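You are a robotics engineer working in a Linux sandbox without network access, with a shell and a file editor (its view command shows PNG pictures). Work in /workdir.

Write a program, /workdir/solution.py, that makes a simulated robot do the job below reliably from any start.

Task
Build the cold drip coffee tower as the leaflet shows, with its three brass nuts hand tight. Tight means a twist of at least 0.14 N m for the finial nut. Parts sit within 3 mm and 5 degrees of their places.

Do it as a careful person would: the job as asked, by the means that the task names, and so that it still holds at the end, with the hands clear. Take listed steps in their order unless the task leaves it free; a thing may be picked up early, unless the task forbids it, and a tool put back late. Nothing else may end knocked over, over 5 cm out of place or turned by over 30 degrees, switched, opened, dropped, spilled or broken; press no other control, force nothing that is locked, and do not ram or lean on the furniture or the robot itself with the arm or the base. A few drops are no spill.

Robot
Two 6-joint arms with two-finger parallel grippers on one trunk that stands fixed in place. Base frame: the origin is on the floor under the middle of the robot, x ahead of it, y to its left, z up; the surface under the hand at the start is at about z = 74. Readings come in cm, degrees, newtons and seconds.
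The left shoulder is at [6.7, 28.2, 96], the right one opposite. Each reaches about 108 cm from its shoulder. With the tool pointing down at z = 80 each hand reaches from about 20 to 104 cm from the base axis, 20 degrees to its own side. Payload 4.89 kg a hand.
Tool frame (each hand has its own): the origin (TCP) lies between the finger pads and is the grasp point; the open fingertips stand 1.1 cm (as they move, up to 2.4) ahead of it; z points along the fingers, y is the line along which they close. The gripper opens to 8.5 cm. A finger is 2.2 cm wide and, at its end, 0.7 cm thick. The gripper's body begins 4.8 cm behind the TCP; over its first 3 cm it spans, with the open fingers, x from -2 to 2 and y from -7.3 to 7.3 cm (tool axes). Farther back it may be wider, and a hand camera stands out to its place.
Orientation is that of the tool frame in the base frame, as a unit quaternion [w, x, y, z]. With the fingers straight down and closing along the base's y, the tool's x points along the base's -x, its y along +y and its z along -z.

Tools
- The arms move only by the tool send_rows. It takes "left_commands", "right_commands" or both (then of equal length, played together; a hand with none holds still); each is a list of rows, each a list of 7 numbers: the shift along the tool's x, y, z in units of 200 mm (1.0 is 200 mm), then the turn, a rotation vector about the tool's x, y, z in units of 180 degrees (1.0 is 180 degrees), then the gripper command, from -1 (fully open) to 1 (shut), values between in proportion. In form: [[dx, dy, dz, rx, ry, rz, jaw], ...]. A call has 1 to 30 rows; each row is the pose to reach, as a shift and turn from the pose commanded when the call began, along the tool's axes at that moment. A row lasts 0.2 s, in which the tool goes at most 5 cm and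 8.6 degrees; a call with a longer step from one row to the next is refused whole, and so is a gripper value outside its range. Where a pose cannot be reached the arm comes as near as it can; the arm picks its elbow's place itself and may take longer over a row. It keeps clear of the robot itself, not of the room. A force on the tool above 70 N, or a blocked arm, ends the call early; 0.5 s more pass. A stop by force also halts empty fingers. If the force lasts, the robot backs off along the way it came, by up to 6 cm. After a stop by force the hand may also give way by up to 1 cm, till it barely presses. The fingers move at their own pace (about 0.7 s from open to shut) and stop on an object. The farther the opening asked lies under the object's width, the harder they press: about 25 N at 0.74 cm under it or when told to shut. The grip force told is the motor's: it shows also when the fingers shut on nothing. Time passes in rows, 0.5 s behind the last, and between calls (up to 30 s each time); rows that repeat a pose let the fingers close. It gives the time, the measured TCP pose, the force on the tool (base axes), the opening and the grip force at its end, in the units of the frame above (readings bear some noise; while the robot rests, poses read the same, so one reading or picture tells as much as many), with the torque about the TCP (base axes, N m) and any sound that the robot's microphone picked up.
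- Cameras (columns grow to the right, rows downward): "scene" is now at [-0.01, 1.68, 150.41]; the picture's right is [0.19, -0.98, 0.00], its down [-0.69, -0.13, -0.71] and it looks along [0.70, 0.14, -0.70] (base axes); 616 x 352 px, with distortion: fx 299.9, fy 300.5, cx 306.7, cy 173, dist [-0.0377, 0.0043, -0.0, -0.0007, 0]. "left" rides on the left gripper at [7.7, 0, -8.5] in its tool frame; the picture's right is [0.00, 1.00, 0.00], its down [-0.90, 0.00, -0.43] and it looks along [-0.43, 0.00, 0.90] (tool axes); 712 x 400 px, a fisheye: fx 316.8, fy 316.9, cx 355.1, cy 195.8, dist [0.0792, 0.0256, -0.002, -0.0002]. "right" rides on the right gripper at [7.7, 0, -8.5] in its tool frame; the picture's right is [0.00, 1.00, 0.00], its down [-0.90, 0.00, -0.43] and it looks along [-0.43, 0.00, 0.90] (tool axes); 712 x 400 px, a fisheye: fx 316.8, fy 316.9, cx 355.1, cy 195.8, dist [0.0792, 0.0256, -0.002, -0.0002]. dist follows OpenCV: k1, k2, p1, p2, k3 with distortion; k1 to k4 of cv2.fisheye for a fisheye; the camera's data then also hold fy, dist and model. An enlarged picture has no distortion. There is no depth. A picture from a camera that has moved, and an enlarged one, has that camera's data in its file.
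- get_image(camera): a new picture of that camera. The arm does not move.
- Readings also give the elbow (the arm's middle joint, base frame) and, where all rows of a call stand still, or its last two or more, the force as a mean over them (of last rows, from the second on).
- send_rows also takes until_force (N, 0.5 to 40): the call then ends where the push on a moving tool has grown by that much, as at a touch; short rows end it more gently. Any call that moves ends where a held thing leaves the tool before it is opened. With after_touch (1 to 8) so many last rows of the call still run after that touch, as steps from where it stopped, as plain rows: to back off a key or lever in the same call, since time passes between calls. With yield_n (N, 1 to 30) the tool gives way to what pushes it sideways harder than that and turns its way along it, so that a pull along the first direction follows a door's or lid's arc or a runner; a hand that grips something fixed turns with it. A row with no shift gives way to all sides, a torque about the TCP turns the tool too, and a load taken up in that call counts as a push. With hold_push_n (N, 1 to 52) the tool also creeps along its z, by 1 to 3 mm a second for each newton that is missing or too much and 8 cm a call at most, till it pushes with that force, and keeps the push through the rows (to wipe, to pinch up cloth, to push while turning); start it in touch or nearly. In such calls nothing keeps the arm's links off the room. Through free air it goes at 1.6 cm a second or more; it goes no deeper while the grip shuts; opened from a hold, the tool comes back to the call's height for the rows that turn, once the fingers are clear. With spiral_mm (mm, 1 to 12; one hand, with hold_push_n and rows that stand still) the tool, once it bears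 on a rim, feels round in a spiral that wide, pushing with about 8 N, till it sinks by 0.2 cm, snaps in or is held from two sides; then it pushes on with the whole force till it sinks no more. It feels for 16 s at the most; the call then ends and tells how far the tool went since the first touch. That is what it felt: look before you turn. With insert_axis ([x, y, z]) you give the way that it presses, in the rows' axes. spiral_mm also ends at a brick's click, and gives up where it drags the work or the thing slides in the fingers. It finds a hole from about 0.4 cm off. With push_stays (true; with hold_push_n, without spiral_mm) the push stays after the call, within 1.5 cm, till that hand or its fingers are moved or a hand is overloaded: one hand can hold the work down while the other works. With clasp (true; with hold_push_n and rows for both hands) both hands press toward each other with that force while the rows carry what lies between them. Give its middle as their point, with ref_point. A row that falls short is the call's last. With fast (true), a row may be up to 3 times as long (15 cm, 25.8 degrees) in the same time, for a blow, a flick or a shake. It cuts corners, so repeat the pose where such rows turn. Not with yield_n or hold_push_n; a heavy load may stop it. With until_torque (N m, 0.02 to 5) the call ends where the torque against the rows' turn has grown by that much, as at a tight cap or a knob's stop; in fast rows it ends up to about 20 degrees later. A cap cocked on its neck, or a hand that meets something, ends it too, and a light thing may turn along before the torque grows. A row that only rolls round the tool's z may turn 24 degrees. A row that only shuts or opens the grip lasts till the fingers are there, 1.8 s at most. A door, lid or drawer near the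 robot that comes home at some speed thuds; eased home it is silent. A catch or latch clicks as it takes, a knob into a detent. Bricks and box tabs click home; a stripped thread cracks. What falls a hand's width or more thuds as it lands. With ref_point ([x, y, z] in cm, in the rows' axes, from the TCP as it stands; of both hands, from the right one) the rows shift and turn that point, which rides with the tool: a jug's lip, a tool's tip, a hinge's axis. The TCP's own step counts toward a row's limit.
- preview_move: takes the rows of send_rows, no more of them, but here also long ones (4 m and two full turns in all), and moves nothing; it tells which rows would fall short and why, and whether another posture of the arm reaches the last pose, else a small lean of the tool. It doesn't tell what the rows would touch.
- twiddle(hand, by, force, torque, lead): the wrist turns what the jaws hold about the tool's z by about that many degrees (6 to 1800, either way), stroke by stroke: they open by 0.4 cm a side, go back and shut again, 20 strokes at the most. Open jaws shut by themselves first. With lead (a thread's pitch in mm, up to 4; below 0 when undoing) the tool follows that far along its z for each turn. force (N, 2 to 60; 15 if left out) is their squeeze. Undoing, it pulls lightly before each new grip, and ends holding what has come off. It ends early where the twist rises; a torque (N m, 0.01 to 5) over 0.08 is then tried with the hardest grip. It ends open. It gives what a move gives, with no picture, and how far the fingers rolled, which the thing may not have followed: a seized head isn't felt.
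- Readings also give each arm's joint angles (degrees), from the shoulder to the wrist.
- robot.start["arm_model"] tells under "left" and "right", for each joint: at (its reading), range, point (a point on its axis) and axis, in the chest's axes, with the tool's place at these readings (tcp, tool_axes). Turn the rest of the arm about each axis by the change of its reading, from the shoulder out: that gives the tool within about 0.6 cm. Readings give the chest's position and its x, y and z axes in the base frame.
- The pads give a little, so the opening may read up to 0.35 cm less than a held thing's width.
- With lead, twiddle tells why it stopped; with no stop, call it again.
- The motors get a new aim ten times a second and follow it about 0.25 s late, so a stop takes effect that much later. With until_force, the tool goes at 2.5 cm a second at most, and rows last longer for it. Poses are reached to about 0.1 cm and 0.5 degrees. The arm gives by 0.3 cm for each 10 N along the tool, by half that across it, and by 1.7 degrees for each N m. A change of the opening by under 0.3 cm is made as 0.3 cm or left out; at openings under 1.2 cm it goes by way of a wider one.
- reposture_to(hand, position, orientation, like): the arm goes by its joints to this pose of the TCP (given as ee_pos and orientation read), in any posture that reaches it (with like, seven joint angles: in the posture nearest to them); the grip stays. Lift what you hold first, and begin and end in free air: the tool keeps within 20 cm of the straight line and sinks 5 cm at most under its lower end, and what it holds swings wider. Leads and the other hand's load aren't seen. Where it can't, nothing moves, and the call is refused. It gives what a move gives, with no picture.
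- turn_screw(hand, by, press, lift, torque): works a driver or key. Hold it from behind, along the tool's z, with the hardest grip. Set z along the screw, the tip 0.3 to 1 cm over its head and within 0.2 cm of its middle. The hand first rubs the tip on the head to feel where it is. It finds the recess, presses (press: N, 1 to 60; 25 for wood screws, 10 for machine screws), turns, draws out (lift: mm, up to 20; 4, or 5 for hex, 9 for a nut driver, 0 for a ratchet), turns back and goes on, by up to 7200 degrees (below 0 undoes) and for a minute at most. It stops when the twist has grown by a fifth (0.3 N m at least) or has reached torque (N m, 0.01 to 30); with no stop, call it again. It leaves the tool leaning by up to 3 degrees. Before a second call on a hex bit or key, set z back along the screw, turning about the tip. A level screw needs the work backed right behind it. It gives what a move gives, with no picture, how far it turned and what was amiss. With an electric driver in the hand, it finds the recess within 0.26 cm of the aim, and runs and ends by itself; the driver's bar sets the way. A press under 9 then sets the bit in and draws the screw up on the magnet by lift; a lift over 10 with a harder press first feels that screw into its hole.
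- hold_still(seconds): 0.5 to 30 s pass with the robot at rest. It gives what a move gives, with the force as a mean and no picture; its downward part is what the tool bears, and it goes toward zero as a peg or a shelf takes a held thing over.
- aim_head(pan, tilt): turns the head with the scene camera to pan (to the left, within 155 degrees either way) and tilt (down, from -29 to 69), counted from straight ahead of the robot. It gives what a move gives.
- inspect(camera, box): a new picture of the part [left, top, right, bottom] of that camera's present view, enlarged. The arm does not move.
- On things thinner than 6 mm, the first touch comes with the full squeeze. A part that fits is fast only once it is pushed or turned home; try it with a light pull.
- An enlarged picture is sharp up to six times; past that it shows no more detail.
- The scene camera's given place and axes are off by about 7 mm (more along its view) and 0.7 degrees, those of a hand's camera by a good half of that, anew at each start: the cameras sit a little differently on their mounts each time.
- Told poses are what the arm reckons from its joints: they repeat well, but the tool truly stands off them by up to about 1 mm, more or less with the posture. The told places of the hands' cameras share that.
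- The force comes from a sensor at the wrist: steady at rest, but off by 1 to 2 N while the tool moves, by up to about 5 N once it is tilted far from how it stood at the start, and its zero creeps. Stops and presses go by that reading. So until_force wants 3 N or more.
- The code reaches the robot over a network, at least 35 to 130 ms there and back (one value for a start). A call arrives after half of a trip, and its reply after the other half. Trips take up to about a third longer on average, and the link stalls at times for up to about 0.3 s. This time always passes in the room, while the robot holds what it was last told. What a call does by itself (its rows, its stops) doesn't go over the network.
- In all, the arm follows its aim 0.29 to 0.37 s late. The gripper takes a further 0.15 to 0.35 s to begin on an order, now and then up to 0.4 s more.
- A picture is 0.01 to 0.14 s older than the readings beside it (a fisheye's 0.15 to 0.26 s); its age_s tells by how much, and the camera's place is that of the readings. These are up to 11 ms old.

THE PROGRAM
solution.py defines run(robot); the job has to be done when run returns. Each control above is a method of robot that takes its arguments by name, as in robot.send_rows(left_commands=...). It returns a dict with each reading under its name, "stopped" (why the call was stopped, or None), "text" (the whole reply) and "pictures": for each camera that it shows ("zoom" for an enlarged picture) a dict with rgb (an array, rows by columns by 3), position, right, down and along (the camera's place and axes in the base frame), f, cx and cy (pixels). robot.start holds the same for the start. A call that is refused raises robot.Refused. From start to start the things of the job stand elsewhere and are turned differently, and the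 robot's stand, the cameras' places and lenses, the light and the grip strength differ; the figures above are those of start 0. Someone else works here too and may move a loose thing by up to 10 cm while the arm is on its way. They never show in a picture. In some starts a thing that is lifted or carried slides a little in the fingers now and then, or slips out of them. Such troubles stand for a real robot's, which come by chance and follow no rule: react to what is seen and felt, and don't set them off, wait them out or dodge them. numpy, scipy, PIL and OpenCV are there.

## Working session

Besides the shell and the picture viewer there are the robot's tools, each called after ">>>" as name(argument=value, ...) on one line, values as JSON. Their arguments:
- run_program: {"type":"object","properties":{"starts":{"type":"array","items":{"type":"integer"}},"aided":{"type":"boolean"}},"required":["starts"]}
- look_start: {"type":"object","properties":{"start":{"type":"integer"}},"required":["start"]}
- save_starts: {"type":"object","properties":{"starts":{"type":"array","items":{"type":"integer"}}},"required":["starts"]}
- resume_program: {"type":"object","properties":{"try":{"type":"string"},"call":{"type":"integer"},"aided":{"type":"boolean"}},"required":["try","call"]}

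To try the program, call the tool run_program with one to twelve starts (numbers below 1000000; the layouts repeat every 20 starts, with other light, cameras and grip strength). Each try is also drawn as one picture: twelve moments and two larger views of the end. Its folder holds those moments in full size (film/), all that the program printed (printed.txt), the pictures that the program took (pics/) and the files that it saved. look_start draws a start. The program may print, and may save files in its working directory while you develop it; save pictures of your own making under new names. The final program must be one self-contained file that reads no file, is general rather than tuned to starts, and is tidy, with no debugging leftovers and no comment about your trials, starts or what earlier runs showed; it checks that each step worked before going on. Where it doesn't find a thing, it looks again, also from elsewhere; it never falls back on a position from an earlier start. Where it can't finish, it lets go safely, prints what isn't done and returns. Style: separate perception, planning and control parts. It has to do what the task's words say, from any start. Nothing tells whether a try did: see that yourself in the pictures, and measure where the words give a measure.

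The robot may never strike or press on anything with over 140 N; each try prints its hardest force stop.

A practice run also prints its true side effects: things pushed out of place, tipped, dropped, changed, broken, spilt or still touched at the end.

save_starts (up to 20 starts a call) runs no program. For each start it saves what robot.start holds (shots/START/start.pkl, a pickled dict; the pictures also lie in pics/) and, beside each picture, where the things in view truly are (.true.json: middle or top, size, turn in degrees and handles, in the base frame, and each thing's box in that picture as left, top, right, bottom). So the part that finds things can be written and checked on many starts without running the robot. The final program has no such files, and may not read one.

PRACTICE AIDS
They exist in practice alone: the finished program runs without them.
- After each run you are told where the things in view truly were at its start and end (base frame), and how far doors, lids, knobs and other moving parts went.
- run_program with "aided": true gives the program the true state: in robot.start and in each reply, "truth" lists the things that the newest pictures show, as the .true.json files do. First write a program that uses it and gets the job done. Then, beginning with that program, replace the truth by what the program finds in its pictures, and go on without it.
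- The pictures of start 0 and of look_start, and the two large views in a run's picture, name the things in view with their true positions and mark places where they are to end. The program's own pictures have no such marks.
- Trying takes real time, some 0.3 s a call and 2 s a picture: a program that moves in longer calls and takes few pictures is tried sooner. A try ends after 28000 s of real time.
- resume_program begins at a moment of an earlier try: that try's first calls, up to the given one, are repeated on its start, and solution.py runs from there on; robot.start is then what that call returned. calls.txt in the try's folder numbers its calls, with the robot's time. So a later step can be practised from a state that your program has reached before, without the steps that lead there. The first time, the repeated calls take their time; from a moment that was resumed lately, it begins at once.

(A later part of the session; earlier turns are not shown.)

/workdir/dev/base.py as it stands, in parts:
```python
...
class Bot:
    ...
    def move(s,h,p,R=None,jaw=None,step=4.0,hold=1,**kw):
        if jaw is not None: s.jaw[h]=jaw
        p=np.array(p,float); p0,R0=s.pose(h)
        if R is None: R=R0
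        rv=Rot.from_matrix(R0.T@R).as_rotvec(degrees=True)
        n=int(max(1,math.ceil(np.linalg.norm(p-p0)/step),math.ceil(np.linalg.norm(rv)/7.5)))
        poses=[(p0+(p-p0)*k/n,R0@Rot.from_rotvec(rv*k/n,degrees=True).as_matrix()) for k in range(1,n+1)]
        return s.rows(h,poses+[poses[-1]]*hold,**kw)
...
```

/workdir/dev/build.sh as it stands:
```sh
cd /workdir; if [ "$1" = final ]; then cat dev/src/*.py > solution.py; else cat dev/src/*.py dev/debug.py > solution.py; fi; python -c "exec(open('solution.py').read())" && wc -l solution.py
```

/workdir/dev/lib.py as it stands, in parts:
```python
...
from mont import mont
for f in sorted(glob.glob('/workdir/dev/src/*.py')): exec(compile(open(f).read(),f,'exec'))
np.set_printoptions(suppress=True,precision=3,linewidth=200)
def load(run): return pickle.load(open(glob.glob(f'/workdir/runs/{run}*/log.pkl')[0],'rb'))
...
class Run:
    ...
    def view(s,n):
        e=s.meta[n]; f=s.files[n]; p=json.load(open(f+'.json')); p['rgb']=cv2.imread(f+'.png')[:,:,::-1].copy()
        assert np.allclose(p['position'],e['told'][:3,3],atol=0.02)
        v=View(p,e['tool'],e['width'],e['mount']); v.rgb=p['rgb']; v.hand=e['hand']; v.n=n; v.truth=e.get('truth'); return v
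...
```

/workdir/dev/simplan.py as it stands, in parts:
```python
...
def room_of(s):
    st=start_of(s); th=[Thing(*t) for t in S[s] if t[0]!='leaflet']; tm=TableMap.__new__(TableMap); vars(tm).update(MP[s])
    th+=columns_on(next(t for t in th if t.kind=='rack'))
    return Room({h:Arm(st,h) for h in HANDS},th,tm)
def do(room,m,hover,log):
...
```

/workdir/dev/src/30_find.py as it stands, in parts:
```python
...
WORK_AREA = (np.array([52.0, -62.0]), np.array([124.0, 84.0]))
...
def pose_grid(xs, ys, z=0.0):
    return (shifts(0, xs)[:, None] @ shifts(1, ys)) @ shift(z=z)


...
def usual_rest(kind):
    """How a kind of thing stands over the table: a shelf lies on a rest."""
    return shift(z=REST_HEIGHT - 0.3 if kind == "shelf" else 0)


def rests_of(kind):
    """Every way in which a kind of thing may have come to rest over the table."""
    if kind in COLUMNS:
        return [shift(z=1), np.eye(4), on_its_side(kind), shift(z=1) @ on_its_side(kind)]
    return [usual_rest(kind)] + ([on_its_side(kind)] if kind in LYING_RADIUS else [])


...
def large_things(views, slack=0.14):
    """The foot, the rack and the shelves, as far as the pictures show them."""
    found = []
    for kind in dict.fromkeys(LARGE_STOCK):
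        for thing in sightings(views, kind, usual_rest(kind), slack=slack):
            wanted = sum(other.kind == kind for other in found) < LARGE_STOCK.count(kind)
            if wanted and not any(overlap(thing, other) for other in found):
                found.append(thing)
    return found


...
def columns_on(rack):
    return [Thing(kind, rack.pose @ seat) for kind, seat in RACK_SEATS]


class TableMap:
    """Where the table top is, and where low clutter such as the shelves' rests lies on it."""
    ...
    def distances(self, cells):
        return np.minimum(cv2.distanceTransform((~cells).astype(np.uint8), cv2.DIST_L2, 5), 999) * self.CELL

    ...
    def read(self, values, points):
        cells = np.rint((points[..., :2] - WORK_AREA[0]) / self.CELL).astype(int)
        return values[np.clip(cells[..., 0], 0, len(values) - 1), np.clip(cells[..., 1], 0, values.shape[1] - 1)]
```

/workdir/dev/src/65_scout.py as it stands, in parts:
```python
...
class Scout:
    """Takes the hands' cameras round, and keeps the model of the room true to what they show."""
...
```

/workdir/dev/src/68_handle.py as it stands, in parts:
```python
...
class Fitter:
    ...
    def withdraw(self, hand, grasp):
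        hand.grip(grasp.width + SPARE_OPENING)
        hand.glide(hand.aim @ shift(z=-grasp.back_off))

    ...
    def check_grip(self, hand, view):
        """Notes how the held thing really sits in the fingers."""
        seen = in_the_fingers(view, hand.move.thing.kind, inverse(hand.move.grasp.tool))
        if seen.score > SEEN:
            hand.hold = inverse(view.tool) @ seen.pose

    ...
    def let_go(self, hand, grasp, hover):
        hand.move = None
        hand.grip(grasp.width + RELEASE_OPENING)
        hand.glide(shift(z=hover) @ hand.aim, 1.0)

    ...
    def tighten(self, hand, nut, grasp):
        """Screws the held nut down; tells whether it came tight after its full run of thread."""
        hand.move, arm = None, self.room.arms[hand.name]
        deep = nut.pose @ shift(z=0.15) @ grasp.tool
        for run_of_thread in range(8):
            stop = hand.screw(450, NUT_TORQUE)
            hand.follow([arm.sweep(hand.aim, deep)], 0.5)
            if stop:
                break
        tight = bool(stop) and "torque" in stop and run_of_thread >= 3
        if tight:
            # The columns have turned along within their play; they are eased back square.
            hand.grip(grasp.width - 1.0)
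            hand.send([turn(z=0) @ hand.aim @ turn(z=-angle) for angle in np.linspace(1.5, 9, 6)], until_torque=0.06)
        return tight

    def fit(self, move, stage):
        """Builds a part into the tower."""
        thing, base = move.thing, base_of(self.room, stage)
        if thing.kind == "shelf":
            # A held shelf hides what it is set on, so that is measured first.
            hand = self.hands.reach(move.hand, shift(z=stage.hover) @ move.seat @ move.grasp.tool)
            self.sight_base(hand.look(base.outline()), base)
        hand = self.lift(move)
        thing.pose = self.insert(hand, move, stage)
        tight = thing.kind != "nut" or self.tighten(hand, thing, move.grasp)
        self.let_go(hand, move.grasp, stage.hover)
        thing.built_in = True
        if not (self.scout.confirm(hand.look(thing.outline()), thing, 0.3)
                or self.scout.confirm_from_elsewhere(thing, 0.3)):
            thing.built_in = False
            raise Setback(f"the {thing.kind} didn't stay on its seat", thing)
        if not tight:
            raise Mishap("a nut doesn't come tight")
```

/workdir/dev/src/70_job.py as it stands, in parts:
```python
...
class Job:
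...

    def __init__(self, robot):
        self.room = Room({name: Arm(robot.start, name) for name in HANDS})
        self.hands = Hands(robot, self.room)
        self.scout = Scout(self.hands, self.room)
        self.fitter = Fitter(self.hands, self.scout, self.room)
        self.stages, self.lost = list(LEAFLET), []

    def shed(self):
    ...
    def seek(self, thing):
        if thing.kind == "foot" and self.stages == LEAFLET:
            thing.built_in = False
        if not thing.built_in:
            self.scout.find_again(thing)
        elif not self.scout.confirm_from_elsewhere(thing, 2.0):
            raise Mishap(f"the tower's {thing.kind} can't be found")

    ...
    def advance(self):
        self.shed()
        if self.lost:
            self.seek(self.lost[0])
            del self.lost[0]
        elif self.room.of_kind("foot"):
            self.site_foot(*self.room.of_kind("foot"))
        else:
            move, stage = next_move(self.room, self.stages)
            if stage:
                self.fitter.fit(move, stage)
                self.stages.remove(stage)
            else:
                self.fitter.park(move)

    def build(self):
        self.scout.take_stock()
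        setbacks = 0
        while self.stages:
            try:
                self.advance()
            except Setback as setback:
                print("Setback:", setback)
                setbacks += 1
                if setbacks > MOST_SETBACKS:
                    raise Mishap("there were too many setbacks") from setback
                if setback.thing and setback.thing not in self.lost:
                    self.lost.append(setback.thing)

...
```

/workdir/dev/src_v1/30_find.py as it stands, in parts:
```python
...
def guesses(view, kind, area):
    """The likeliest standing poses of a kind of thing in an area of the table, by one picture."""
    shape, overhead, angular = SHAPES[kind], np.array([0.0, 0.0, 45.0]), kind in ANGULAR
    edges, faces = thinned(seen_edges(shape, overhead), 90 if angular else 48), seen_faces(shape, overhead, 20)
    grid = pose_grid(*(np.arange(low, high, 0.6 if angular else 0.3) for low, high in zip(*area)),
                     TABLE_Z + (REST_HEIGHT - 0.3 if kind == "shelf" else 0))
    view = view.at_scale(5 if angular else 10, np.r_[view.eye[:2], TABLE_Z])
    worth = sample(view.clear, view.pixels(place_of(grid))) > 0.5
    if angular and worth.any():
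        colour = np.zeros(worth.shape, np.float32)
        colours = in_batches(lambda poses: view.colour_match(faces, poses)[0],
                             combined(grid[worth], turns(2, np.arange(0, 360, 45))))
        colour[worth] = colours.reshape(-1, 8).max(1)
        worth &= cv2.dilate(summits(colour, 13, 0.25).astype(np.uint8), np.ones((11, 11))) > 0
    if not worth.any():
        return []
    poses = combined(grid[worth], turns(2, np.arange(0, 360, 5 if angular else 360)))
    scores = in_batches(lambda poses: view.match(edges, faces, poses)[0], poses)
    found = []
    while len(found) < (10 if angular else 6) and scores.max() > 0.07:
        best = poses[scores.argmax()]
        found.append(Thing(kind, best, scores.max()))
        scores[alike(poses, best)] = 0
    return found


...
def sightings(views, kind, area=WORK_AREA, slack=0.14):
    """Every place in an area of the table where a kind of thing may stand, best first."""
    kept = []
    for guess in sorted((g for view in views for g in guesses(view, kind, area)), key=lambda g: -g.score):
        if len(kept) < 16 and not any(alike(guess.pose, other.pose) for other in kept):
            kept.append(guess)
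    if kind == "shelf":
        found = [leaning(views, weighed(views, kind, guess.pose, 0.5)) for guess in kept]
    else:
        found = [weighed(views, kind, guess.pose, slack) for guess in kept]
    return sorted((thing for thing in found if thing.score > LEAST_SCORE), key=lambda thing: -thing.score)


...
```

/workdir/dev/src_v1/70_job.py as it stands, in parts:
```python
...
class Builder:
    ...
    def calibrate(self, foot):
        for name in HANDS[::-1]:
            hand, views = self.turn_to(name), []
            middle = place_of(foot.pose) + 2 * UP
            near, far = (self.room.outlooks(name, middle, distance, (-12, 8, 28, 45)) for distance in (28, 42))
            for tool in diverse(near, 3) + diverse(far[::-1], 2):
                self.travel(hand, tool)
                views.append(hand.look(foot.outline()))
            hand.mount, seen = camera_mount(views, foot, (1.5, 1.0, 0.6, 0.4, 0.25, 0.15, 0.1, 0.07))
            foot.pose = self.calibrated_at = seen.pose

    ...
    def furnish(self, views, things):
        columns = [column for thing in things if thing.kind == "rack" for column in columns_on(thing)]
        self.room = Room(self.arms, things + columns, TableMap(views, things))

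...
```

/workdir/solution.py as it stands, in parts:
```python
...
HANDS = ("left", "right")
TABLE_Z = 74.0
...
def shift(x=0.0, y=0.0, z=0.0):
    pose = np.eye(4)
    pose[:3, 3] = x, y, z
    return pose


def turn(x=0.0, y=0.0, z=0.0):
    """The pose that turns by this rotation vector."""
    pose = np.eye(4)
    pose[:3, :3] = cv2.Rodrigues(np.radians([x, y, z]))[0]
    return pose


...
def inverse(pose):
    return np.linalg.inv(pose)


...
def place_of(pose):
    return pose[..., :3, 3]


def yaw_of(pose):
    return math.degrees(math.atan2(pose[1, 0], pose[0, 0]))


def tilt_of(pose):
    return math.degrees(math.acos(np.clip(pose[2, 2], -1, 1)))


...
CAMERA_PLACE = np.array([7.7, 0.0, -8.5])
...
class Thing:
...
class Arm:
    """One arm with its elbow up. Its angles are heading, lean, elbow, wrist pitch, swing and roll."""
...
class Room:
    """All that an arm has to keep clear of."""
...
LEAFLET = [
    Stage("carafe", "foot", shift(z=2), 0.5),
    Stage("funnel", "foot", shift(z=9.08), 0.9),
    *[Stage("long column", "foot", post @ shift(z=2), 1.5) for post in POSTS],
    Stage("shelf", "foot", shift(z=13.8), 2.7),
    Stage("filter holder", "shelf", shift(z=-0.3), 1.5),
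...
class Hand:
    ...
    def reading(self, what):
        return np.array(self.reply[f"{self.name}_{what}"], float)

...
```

```bash
cd /workdir; python - <<'E'
def sub(f,a,b,cnt=1):
    p='/workdir/dev/src/'+f; s=open(p).read(); assert s.count(a)>=1,(f,a); assert cnt==0 or s.count(a)==cnt,(f,a,s.count(a)); open(p,'w').write(s.replace(a,b))
sub('70_job.py','''        self.stages, self.lost = list(LEAFLET), []
''','''        self.stage_of, self.lost = {}, []

    @property
    def stages(self):
        """The stages that are left."""
        done = [stage for thing, stage in self.stage_of.items() if thing.built_in]
        return [stage for stage in LEAFLET if stage not in done]
''')
sub('70_job.py','''                self.fitter.fit(move, stage)
                self.stages.remove(stage)
''','''                self.stage_of[move.thing] = stage
                self.fitter.fit(move, stage)
''')
sub('68_handle.py','''        tight = thing.kind != "nut" or self.tighten(hand, thing, move.grasp)
        self.let_go(hand, move.grasp, stage.hover)
        thing.built_in = True
''','''        tight = thing.kind != "nut" or self.tighten(hand, thing, move.grasp)
        thing.built_in = tight
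        self.let_go(hand, move.grasp, stage.hover)
''')
sub('68_handle.py','range(8)','range(10)')
sub('68_handle.py','turn(z=0) @ hand.aim','hand.aim')
sub('30_find.py','''    return [usual_rest(kind)] + ([on''','''    if kind == "shelf":
        return [usual_rest(kind), shift(z=0.2)]
    return [usual_rest(kind)] + ([on''')
E
cat > dev/debug.py <<'E'


# ---- development hooks
import pickle as _pk, time as _time, traceback as _tb, base64 as _b64, zlib as _zl
np.set_printoptions(suppress=True, precision=2, linewidth=200)
_LOG = []
_state = {"n": 0, "t": 0, "t0": _time.process_time()}
_print = print
_sv = step_values
_RESUME = None


def _p(*a):
    with open("debug.txt", "a") as f: _print(*a, file=f)


def print(*a):
    _p("!!", *a)
    _print(_state["n"], *[str(x)[:110] for x in a], flush=True)


def _wrap(owner, name, after=None, before=None):
    inner = getattr(owner, name) if not isinstance(owner, dict) else owner[name]

    def outer(*a, **k):
        if before: before(*a, **k)
        r = inner(*a, **k)
        if after: after(r, *a, **k)
        return r
    if isinstance(owner, dict): owner[name] = outer
    else: setattr(owner, name, outer)


class _Spy:
    def __init__(s, robot):
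        s.r, s.start, s.Refused = robot, robot.start, robot.Refused

    def __getattr__(s, name):
        def call(**k):
            r = getattr(s.r, name)(**k)
            _state["n"] += 1
            if r.get("truth"): _state["truth"] = r["truth"]
            _state["t"] = r.get("time_s", _state.get("t"))
            if r.get("stopped") and "as was asked" not in r["stopped"]: _p("   STOP", _state["n"], name, r["stopped"])
            extra = [l for l in r["text"].split("\n") if not l.startswith(("left_", "right_", "time_s", "chest", "head pan", "stopped", "truth"))]
            if extra and name != "inspect": _p("   TEXT", _state["n"], " | ".join(extra)[:330])
            return r
        return call


def _zoomed(view, hand, box):
    view.n = _state["n"]
    _LOG.append(dict(what="view", n=view.n, hand=hand.name, tool=view.tool, width=hand.width, mount=hand.mount,
                     told=view.told, truth=_state.pop("truth", None)))


def _things(me=None):
    return [(t.kind, t.pose, t.built_in, t is me) for t in _state["b"].room.things]


def _stood(r, view, thing, within, screens=()):
    d = _sv(r.pose @ inverse(thing.pose))
    _LOG.append(dict(what="standing", n=view.n, kind=thing.kind, prior=thing.pose, pose=r.pose, score=r.score, within=within,
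                     built=thing.built_in, things=_things(thing)))
    _p(f"   see#{view.n} {thing.kind}{'*' * thing.built_in} at {place_of(r.pose)} moved {place_of(r.pose - thing.pose)} rot {d[3:]} score {r.score:.2f}")


def _held(r, view, kind, grip):
    d = _sv(inverse(view.tool) @ r.pose @ inverse(grip))
    _LOG.append(dict(what="held", n=view.n, kind=kind, prior=view.tool @ grip, pose=r.pose, score=r.score))
    _p(f"   held#{view.n} {kind} slip {d} score {r.score:.2f}")


def _mounted(r, views, foot, *a):
    _LOG.append(dict(what="mount", ns=[v.n for v in views], prior=foot.pose, mount=r[0], pose=r[1].pose))
    _p(f"   mount {[v.n for v in views]} {_sv(shift(*-CAMERA_PLACE) @ r[0] @ shift(*CAMERA_PLACE))} foot {place_of(r[1].pose)} {yaw_of(r[1].pose):.2f} score {r[1].score:.2f}")


def _strayed(r, views, kind, known, area):
    _LOG.append(dict(what="strayed", ns=[v.n for v in views], kind=kind, area=area, things=_things(), pose=r and r.pose))
    _p(f"   strayed {kind} {[v.n for v in views]}", r and f"at {r.middle} tilt {tilt_of(r.pose):.0f} score {r.score:.2f}")


def _felt(r, hand, goal, force, stride):
    _p(f"   feel#{_state['n']} {'touch' if r else 'free'} off {place_of(hand.tool - goal)} F {hand.reading('contact_force')} T {hand.reading('ft_torque')}")


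def _gripped(r, hand, opening):
    if opening < 8.4: _p(f"   grip {opening:.2f} -> {hand.width:.2f} {hand.reading('grasp_force'):.0f}N F {hand.reading('contact_force')}")


def _moving(b, move, stage=None):
    _p(f"[{_state['n']} t={_state['t']:.0f} cpu={_time.process_time() - _state['t0']:.0f}] {'FIT' if stage else 'PARK'} {move.thing.kind} {move.hand} pitch {move.grasp.pitch} from {place_of(move.thing.pose)} to {place_of(move.seat)}")


def _followed(r, hand, legs, stride=4.0):
    d = _sv(inverse(legs[-1][-1]) @ hand.tool)
    if np.abs(d[:3]).max() > 0.2 or np.abs(d[3:]).max() > 0.8: _p(f"   follow#{_state['n']} miss {d}")


def _save(job):
    if any(h.move for h in job.hands): return
    th = job.room.things
    table = {k: v for k, v in vars(job.room.table).items() if k in ("top", "clutter")}
    _LOG.append(dict(what="state", n=_state["n"], blob=_zl.compress(_pk.dumps(dict(
        things=[(t.kind, t.pose, t.score, t.built_in) for t in th], back=job.room.back, table=table,
        stage_of={th.index(t): LEAFLET.index(s) for t, s in job.stage_of.items()}, lost=[th.index(t) for t in job.lost],
        hands={h.name: (h.aim, h.opening, h.mount, h.camera, {k: (v if k != "rgb" else v.shape) for k, v in h.lens.items()}) for h in job.hands},
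        bases={k: a.base for k, a in job.room.arms.items()})))))


def _restore(job, blob):
    s = _pk.loads(_zl.decompress(blob))
    th = job.room.things = [Thing(*t) for t in s["things"]]
    job.room.back = s["back"]
    tm = job.room.table = TableMap.__new__(TableMap)
    vars(tm).update(s["table"])
    tm.points = place_of(pose_grid(*(np.arange(a, b, tm.CELL) for a, b in zip(*WORK_AREA)), TABLE_Z))
    tm.inside, tm.from_clutter = tm.distances(tm.top == 0), tm.distances(tm.clutter)
    job.stage_of = {th[i]: LEAFLET[k] for i, k in s["stage_of"].items()}
    job.lost = [th[i] for i in s["lost"]]
    for h in job.hands:
        h.aim, h.opening, h.mount, h.camera, h.lens = s["hands"][h.name]
        h.lens["rgb"] = np.zeros(h.lens["rgb"], np.uint8)
        job.room.arms[h.name].base = s["bases"][h.name]


_G = globals()
_wrap(Hand, "zoom", _zoomed)
_wrap(Hand, "feel", _felt)
_wrap(Hand, "grip", _gripped)
_wrap(Hand, "follow", _followed)
_wrap(Hand, "screw", lambda r, h, *a: _p(f"   screw#{_state['n']} at {place_of(h.tool)} tilt {180 - tilt_of(h.tool):.1f} w {h.width}"))
_wrap(Fitter, "lower", lambda r, f, h, seat, *a: _p(f"   proud {r:.2f} side {(h.move.thing.pose - seat)[:2, 3]}"))
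_wrap(Fitter, "tighten", lambda r, f, h, nut, g: _p(f"   tight {r} back {_sv(inverse(nut.pose @ g.tool) @ h.tool)} T {h.reading('ft_torque')}"))
_wrap(Scout, "find_again", before=lambda b, t: _p(f"   search {t.kind} from {place_of(t.pose)}"))
_wrap(_G, "standing", _stood)
_wrap(_G, "strayed", _strayed)
_wrap(_G, "in_the_fingers", _held)
_wrap(_G, "camera_mount", _mounted)
_wrap(Fitter, "fit", before=_moving)
_wrap(Fitter, "park", before=_moving)
_wrap(Fitter, "draw", before=lambda b, move, leg: _p(f"[{_state['n']}] TOW from {place_of(leg[0])} to {place_of(leg[-1])}"))
_wrap(Job, "__init__", lambda r, b, robot: _state.update(b=b))
_wrap(Job, "advance", before=_save)
_wrap(Scout, "take_stock", lambda r, b: _p("stock", " ".join(f"{t.kind[:6]}{place_of(t.pose)[:2].round()}{t.score:.2f}" for t in b.room.things if "column" not in t.kind)))
_run = run


def run(robot):
    if _RESUME:
        n, start, blob = _pk.loads(_b64.b64decode(_RESUME))
        _state["n"] = n
        for k, v in start.items(): robot.start.setdefault(k, v)
        for h in HANDS: robot.start.setdefault("pictures", {}).setdefault(h, start["pictures"][h])
        Scout.take_stock = lambda s: _restore(_state["b"], blob)
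    try:
        _run(_Spy(robot))
    except Exception:
        _tb.print_exc()
    finally:
        _pk.dump(_LOG, open("log.pkl", "wb"))
E
cat > dev/mkresume.py <<'E'
"""usage: mkresume.py RUN START N [extra.py]: builds solution.py that resumes from the saved state at call N"""
import sys,pickle,base64,subprocess
run,start,n=map(int,sys.argv[1:4])
log=pickle.load(open(f'/workdir/runs/{run:03d}_start{start}/log.pkl','rb'))
e=[e for e in log if e['what']=='state' and e['n']==n]
if not e: print([e['n'] for e in log if e['what']=='state']); sys.exit()
st=pickle.load(open('/workdir/shots/0/start.pkl','rb'))
keep={k:st[k] for k in ('arm_model','chest axes','chest position')}
keep['pictures']={h:{k:v for k,v in st['pictures'][h].items() if k!='rgb'} for h in ('left','right')}
subprocess.run(['bash','/workdir/dev/build.sh'])
with open('/workdir/solution.py','a') as f:
    f.write('\n_RESUME = %r\n'%base64.b64encode(pickle.dumps((n,keep,e[0]['blob']))))
    for x in sys.argv[4:]: f.write(open(x).read())
E
python - <<'E'
p='/workdir/dev/simplan.py'; s=open(p).read()
s=s.replace('''    th+=columns_on(next(t for t in th if t.kind=='rack'))
    return Room({h:Arm(st,h) for h in HANDS},th,tm)''','''    room=Room({h:Arm(st,h) for h in HANDS}); room.furnish(th,tm); return room''')
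open(p,'w').write(s)
E
bash dev/build.sh; cat dev/simall.sh; time bash dev/simall.sh | cut -c1-330
```

```text
2191 solution.py
export OMP_NUM_THREADS=1 OPENBLAS_NUM_THREADS=1; cd /workdir; (python dev/simplan.py 0 1 2 3 4 5 6 7 8 9 > /tmp/p0.txt 2>&1 & python dev/simplan.py 10 11 12 13 14 15 16 17 18 19 > /tmp/p1.txt 2>&1; wait); cat /tmp/p0.txt /tmp/p1.txt
0 8 park filter disc park nut Tl Tl [82. 18.]->[75. 11.] cara:l funn:l long:r long:r15 long:r15 shel:l filt:l15 filt:l15 barr:r15 spre:l stud:r stud:l15 stud:l15 shel:l20 nut:l NUT:l15 nut:l NUT:l15 nut:l valv:r15 wate:r15 lid:l15
1 5 park filter disc Tl Tl [81.  7.]->[72.  1.] cara:l funn:l long:r long:r long:r shel:l filt:l filt:r15 barr:r spre:r stud:r stud:r stud:r shel:l nut:l nut:r nut:l valv:r wate:r30 lid:r15
2 5 Tl Tl [79.  8.]->[72.  6.] cara:l15 funn:l long:r long:r15 long:r15 shel:l filt:l filt:r15 barr:r spre:r stud:r stud:r stud:r15 shel:l nut:l nut:l NUT:l30 nut:l valv:r15 wate:r30 lid:r15
3 4 Tl Tl [82. -0.]->[73. -1.] cara:l funn:l long:r long:r long:r shel:l filt:l filt:l15 barr:r spre:r stud:r stud:r stud:r15 shel:l nut:l NUT:l-38 nut:l NUT:l-38 nut:l valv:r wate:r30 lid:r15
4 6 park nut Tl Tl Tl [80. 23.]->[68. 15.] cara:l funn:l long:r long:r long:r shel:l filt:l filt:r15 barr:l15 spre:l stud:l stud:r stud:r15 shel:l nut:l nut:r NUT:r30 nut:l valv:l wate:l15 lid:r30
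5 5 park nut Tr15 Tr15 Tr15 [85.  9.]->[72.  8.] cara:l funn:l long:r long:r long:r15 shel:l filt:l filt:l-15 barr:r15 spre:r stud:r stud:r stud:r15 shel:l nut:l nut:r nut:l valv:r15 wate:r30 lid:r15
6 7 park valve Tl Tl Tl [88.  5.]->[76.  5.] cara:l funn:l long:r long:r long:r15 shel:l filt:l filt:r30 barr:r spre:r stud:r stud:r stud:r15 shel:l nut:l NUT:l15 nut:l NUT:l15 nut:l valv:r15 WATER:l-45 wate:r15 lid:l15
7 6 park nut Tl Tl [82. 16.]->[74. 12.] cara:l15 funn:l long:r long:r15 long:r15 shel:l filt:l filt:r15 barr:l spre:r15 stud:r stud:r15 stud:l15 shel:l nut:l nut:r NUT:r15 nut:l VALVE:r-38 valv:r15 wate:l15 lid:l15
8 10 park nut park nut Tr Tr Tr Tr [87.  4.]->[74. -8.] cara:l funn:l long:r long:r long:r shel:l filt:l filt:r15 barr:r WATER:r30 STUDD:r15 STUDD:r STUDD:r SPREA:r-45 spre:r stud:r stud:l stud:r shel:l nut:r nut:l NUT:l15 nut:r valv:r wate:r lid:r15
9 8 park filter disc park lid Tl Tl Tl [86. 19.]->[74. 11.] cara:l funn:l15 long:r long:r15 long:r15 shel:l filt:l filt:r15 barr:r15 spre:r15 stud:r stud:r15 stud:r30 shel:l nut:l nut:r NUT:l15 nut:l valv:r15 WATER:l-52 wate:l15 lid:l15
10 8 park nut park nut park water glass Tl15 Tl15 Tl Tr Tr [101.   3.]->[77.  1.] cara:l funn:l long:r long:r long:r15 shel:l filt:l filt:r15 STUDD:r STUDD:r STUDD:r BARRE:r-52 barr:l spre:r stud:r stud:r stud:r15 shel:l nut:r nut:r NUT:r30 nut:l valv:r15 wate:r15 lid:r15
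11 4 Tl [77. 14.]->[75. 10.] cara:l funn:l long:r long:r long:r15 shel:l filt:l filt:l15 barr:r15 spre:r15 stud:r stud:r15 stud:r30 shel:l nut:l nut:r NUT:r15 nut:l valv:r15 wate:r30 lid:r30
12 7 park barrel Tl Tl [83. 11.]->[74.  9.] cara:l funn:l long:r long:r long:r15 shel:l filt:l filt:r15 barr:r spre:l stud:r stud:r15 stud:r15 shel:l nut:r NUT:l15 nut:l NUT:r15 nut:l valv:r15 WATER:l-45 wate:r15 lid:r30
13 8 park filter disc Tl Tl [80. 24.]->[72. 20.] cara:l funn:l long:r long:l long:l15 shel:l filt:l filt:l15 barr:r30 spre:r15 stud:l15 stud:l15 stud:l30 shel:l NUT:l15 nut:l NUT:r30 nut:l NUT:r15 nut:l VALVE:l-45 valv:l wate:r30 lid:r30
14 7 park barrel park nut Tl Tl [77. 20.]->[69. 15.] cara:l funn:l long:r long:l15 long:r shel:l filt:l filt:r15 barr:r spre:r15 stud:r stud:l stud:r15 shel:l nut:r NUT:l15 nut:l NUT:r-15 nut:l valv:l15 wate:r15 lid:l30
15 6 park nut park valve Tl Tl Tl [86. 20.]->[75.  9.] cara:l funn:l long:r long:r15 long:r15 shel:l filt:l filt:r15 barr:r30 spre:l stud:r stud:r15 stud:r30 shel:l nut:l nut:r NUT:r15 nut:l valv:l wate:l30 LID:r-45 lid:r30
16 5 park filter disc Tl [77. 15.]->[74. 11.] cara:l funn:l long:r long:r15 long:r shel:l filt:l filt:r15 barr:r spre:r15 stud:r stud:r15 stud:r30 shel:l nut:l nut:l NUT:r30 nut:l valv:r30 WATER:r-52 wate:l15 lid:r30
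17 6 Tl Tl Tl [82.  3.]->[72. -0.] cara:l funn:l long:r long:r long:r shel:l filt:l filt:r15 barr:r30 spre:r stud:r stud:r stud:r15 shel:l nut:r NUT:l15 nut:l NUT:l15 nut:l valv:r WATER:r-52 wate:r lid:r15
18 7 park nut park valve Tr Tr [81.  3.]->[74. -4.] cara:l funn:l long:r long:r long:r shel:l filt:l filt:r barr:r30 spre:r15 stud:r stud:r stud:r shel:l nut:l nut:r NUT:l30 nut:r valv:r WATER:r-45 wate:r lid:r15
19 8 park nut park nut park nut Tr15 Tr15 Tl Tl [90.  9.]->[72.  3.] cara:l funn:l long:r long:r long:r shel:l filt:l filt:r15 barr:r spre:r stud:r stud:r stud:r shel:l nut:r nut:r NUT:l15 nut:l valv:r15 wate:r15 lid:r15
real	1m7.295s
user	2m8.095s
sys	0m3.958s
```

>>> run_program(starts=[1,3,11,0], aided=true)

```text
start 1: the program ran to its end; ended at 2153 s after 714 calls; force stops 0; side effects: none; picture: runs/017_start1/film.png
truly, at the start (base frame, cm): tower foot middle [80.5, 7.8, 75.7], turned 5.0 degrees; long column middle [88.1, -27.9, 82.2], turned -74.0 degrees; studded column middle [82.4, -29.6, 81.2], turned -74.0 degrees; long column middle [89.6, -32.9, 82.2], turned -74.0 degrees; studded column middle [83.8, -34.6, 81.2], turned -74.0 degrees; long column middle [91.1, -37.9, 82.2], turned -74.0 degrees; studded column middle [85.3, -39.6, 81.2], turned -74.0 degrees; tower shelf middle [73.8, 28.0, 76.0], turned 86.0 degrees; tower shelf middle [93.2, 26.2, 76.0], turned -93.0 degrees; carafe middle [86.5, 52.5, 78.0], turned 9.0 degrees; carafe funnel middle [77.0, 47.4, 75.0], turned -25.0 degrees; filter holder middle [88.7, 40.2, 75.5], turned 80.0 degrees; filter disc middle [65.8, 9.0, 75.1], turned -90.0 degrees; amber grounds barrel middle [86.7, -14.8, 76.9], turned 121.0 degrees; drip spreader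 middle [68.7, -38.2, 74.8], turned -71.0 degrees; drip valve middle [69.1, -10.6, 75.7], turned -46.0 degrees
truly, at the end (base frame, cm): tower foot middle [71.6, 2.0, 75.7], turned 0.0 degrees; long column middle [71.6, 7.3, 83.2], turned -1.0 degrees; studded column middle [71.5, 7.3, 95.2], turned -3.0 degrees; long column middle [66.2, -2.2, 83.2], turned -3.0 degrees; studded column middle [66.2, -2.2, 95.2], turned -6.0 degrees; long column middle [77.0, -2.1, 83.3], turned -3.0 degrees; studded column middle [77.0, -2.1, 95.2], turned -7.0 degrees; tower shelf middle [71.5, 2.5, 88.4], turned 0.0 degrees; tower shelf middle [71.5, 2.6, 99.6], turned 0.0 degrees; carafe middle [71.5, 1.0, 80.0], turned -31.0 degrees; carafe funnel middle [71.5, 1.1, 84.1], turned -75.0 degrees; filter holder middle [71.5, 1.0, 89.1], turned 45.0 degrees; filter disc middle [71.5, 1.0, 90.5], turned -84.0 degrees; amber grounds barrel middle [71.5, 1.0, 92.7], turned 131.0 degrees; drip spreader middle [71.5, 1.0, 95.8], turned -41.0 degrees; drip valve middle [69.1, -10.6, 75.7], turned -46.0 degrees
58 Setback: the fingers didn't get hold of the filter disc
364 Setback: the nut slipped out of the fingers
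381 Setback: the fingers didn't get hold of the nut
400 Setback: the nut slipped out of the fingers
417 Setback: the fingers didn't get hold of the nut
434 Setback: the fingers didn't get hold of the nut
508 Setback: the nut doesn't go home
525 Setback: the fingers didn't get hold of the nut
542 Setback: the nut slipped out of the fingers
579 Setback: the nut slipped out of the fingers
658 Setback: the fingers didn't get hold of the nut
713 Stopped: no arm finds a way to fit the nut
714 Not done: nut, valve, water glass, lid

start 3: the program ran to its end; ended at 1707 s after 494 calls; force stops 0; side effects: none; picture: runs/017_start3/film.png
truly, at the start (base frame, cm): tower foot middle [82.5, 0.0, 75.7], turned -78.0 degrees; long column middle [79.7, -21.5, 82.2], turned -87.0 degrees; studded column middle [73.7, -21.8, 81.2], turned -87.0 degrees; long column middle [80.0, -26.7, 82.2], turned -87.0 degrees; studded column middle [74.0, -27.0, 81.2], turned -87.0 degrees; long column middle [80.3, -31.9, 82.2], turned -87.0 degrees; studded column middle [74.3, -32.2, 81.2], turned -87.0 degrees; tower shelf middle [69.6, 24.9, 76.0], turned -92.0 degrees; tower shelf middle [96.0, 28.4, 75.9], turned 97.0 degrees; carafe middle [86.7, 48.2, 78.0], turned 21.0 degrees; carafe funnel middle [75.2, 41.2, 75.0], turned -117.0 degrees; filter holder middle [65.5, 44.2, 75.5], turned 96.0 degrees; filter disc middle [64.2, 8.9, 75.1], turned -95.0 degrees; amber grounds barrel middle [78.8, -49.5, 76.9], turned 171.0 degrees; drip spreader middle [64.6, -30.0, 74.8], turned -113.0 degrees; drip valve middle [67.7, -13.1, 75.7], turned -156.0 degrees
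truly, at the end (base frame, cm): tower foot middle [75.0, 0.7, 75.7], turned -56.0 degrees; long column middle [79.4, 3.7, 83.2], turned -59.0 degrees; studded column middle [79.4, 3.7, 95.2], turned -63.0 degrees; long column middle [68.6, 2.8, 83.2], turned -59.0 degrees; studded column middle [68.6, 2.8, 95.2], turned -63.0 degrees; long column middle [74.7, -6.1, 83.2], turned -59.0 degrees; studded column middle [74.7, -6.1, 95.2], turned -63.0 degrees; tower shelf middle [75.5, 1.0, 88.4], turned -56.0 degrees; tower shelf middle [75.5, 1.0, 99.6], turned -56.0 degrees; carafe middle [74.2, 0.1, 80.0], turned -14.0 degrees; carafe funnel middle [74.2, 0.1, 84.1], turned -138.0 degrees; filter holder middle [74.2, 0.2, 89.0], turned 51.0 degrees; filter disc middle [74.2, 0.2, 90.5], turned -100.0 degrees; amber grounds barrel middle [74.2, 0.1, 92.7], turned -144.0 degrees; drip spreader middle [74.3, 0.1, 95.7], turned -99.0 degrees; drip valve middle [74.2, 0.2, 100.5], turned -132.0 degrees
90 Setback: the fingers didn't get hold of the funnel
494 The tower stands, with its three nuts tight.

start 11: the program ran to its end; ended at 1611 s after 496 calls; force stops 0; side effects: none; picture: runs/017_start11/film.png
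truly, at the start (base frame, cm): tower foot middle [77.2, 13.3, 75.7], turned 157.0 degrees; long column middle [84.5, -17.7, 82.2], turned -76.0 degrees; studded column middle [78.7, -19.1, 81.2], turned -76.0 degrees; long column middle [85.8, -22.7, 82.2], turned -76.0 degrees; studded column middle [79.9, -24.2, 81.2], turned -76.0 degrees; long column middle [87.0, -27.8, 82.2], turned -76.0 degrees; studded column middle [81.1, -29.2, 81.2], turned -76.0 degrees; tower shelf middle [73.3, 33.5, 76.0], turned 14.0 degrees; tower shelf middle [94.7, 33.0, 76.0], turned -86.0 degrees; carafe middle [85.8, 52.5, 78.0], turned 169.0 degrees; carafe funnel middle [64.3, 48.2, 75.0], turned -87.0 degrees; filter holder middle [73.0, 49.2, 75.5], turned -147.0 degrees; filter disc middle [92.6, 9.0, 75.1], turned 0.0 degrees; amber grounds barrel middle [99.7, -19.1, 76.9], turned 36.0 degrees; drip spreader middle [66.7, -25.7, 74.8], turned 161.0 degrees; drip valve middle [64.0, -8.3, 75.7], turned -129.0 degrees
truly, at the end (base frame, cm): tower foot middle [74.8, 9.8, 75.7], turned 153.0 degrees; long column middle [81.4, 11.1, 83.2], turned -28.0 degrees; studded column middle [81.4, 11.1, 95.2], turned -118.0 degrees; long column middle [71.7, 15.9, 83.3], turned -30.0 degrees; studded column middle [71.7, 15.9, 95.2], turned 56.0 degrees; long column middle [72.4, 5.1, 83.2], turned 60.0 degrees; studded column middle [72.4, 5.1, 95.2], turned 56.0 degrees; tower shelf middle [74.5, 9.3, 88.4], turned 154.0 degrees; tower shelf middle [74.5, 9.3, 99.6], turned 154.0 degrees; carafe middle [75.2, 10.7, 80.0], turned 133.0 degrees; carafe funnel middle [75.2, 10.7, 84.1], turned -118.0 degrees; filter holder middle [75.1, 10.6, 89.0], turned -164.0 degrees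; filter disc middle [75.1, 10.7, 90.5], turned 26.0 degrees; amber grounds barrel middle [75.2, 10.7, 92.7], turned 60.0 degrees; drip spreader middle [75.2, 10.7, 95.7], turned -179.0 degrees; drip valve middle [64.0, -8.3, 75.7], turned -129.0 degrees
317 Setback: the shelf doesn't go home
432 Setback: the nut slipped out of the fingers
495 Stopped: the nut can't be found
496 Not done: nut, valve, water glass, lid

start 0: the program ran to its end; ended at 2207 s after 693 calls; force stops 0; side effects: none; picture: runs/017_start0/film.png
truly, at the start (base frame, cm): tower foot middle [82.9, 18.0, 75.7], turned -90.0 degrees; long column middle [78.9, -16.2, 82.2], turned -84.0 degrees; studded column middle [72.9, -16.8, 81.2], turned -84.0 degrees; long column middle [79.5, -21.3, 82.2], turned -84.0 degrees; studded column middle [73.5, -22.0, 81.2], turned -84.0 degrees; long column middle [80.0, -26.5, 82.2], turned -84.0 degrees; studded column middle [74.1, -27.2, 81.2], turned -84.0 degrees; tower shelf middle [76.3, 39.6, 76.0], turned -36.0 degrees; tower shelf middle [103.2, 22.3, 74.6], turned 10.0 degrees; carafe middle [67.8, 61.6, 78.0], turned -3.0 degrees; carafe funnel middle [84.6, 61.2, 75.0], turned 121.0 degrees; filter holder middle [97.9, 51.0, 75.5], turned -128.0 degrees; filter disc middle [84.5, 3.5, 75.1], turned -53.0 degrees; amber grounds barrel middle [89.1, -27.5, 76.9], turned 75.0 degrees; drip spreader middle [63.5, -21.7, 74.8], turned -142.0 degrees; drip valve middle [72.6, -0.5, 75.7], turned 97.0 degrees
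truly, at the end (base frame, cm): tower foot middle [76.1, 13.2, 75.7], turned -100.0 degrees; long column middle [81.3, 12.2, 83.2], turned -14.0 degrees; studded column middle [73.0, 19.2, 95.2], turned -17.0 degrees; long column middle [73.0, 19.2, 83.2], turned -14.0 degrees; studded column middle [81.3, 12.2, 95.2], turned -18.0 degrees; long column middle [71.1, 8.6, 83.2], turned 76.0 degrees; studded column middle [71.1, 8.6, 95.2], turned 72.0 degrees; tower shelf middle [76.7, 13.1, 88.4], turned -100.0 degrees; tower shelf middle [76.7, 13.1, 99.6], turned -100.0 degrees; carafe middle [75.2, 13.3, 80.0], turned -44.0 degrees; carafe funnel middle [75.2, 13.4, 84.1], turned 91.0 degrees; filter holder middle [75.1, 13.3, 89.0], turned -157.0 degrees; amber grounds barrel middle [75.1, 13.3, 92.7], turned 101.0 degrees; drip spreader middle [75.1, 13.3, 95.7], turned -122.0 degrees; drip valve middle [75.2, 13.3, 100.5], turned 77.0 degrees; water flask middle [75.1, 13.4, 105.1], turned -180.0 degrees
283 Setback: the spreader slipped out of the fingers
385 Setback: the shelf slipped out of the fingers
433 Setback: the shelf doesn't go home
547 Setback: the nut slipped out of the fingers
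567 Setback: the fingers didn't get hold of the nut
693 The tower stands, with its three nuts tight.
```

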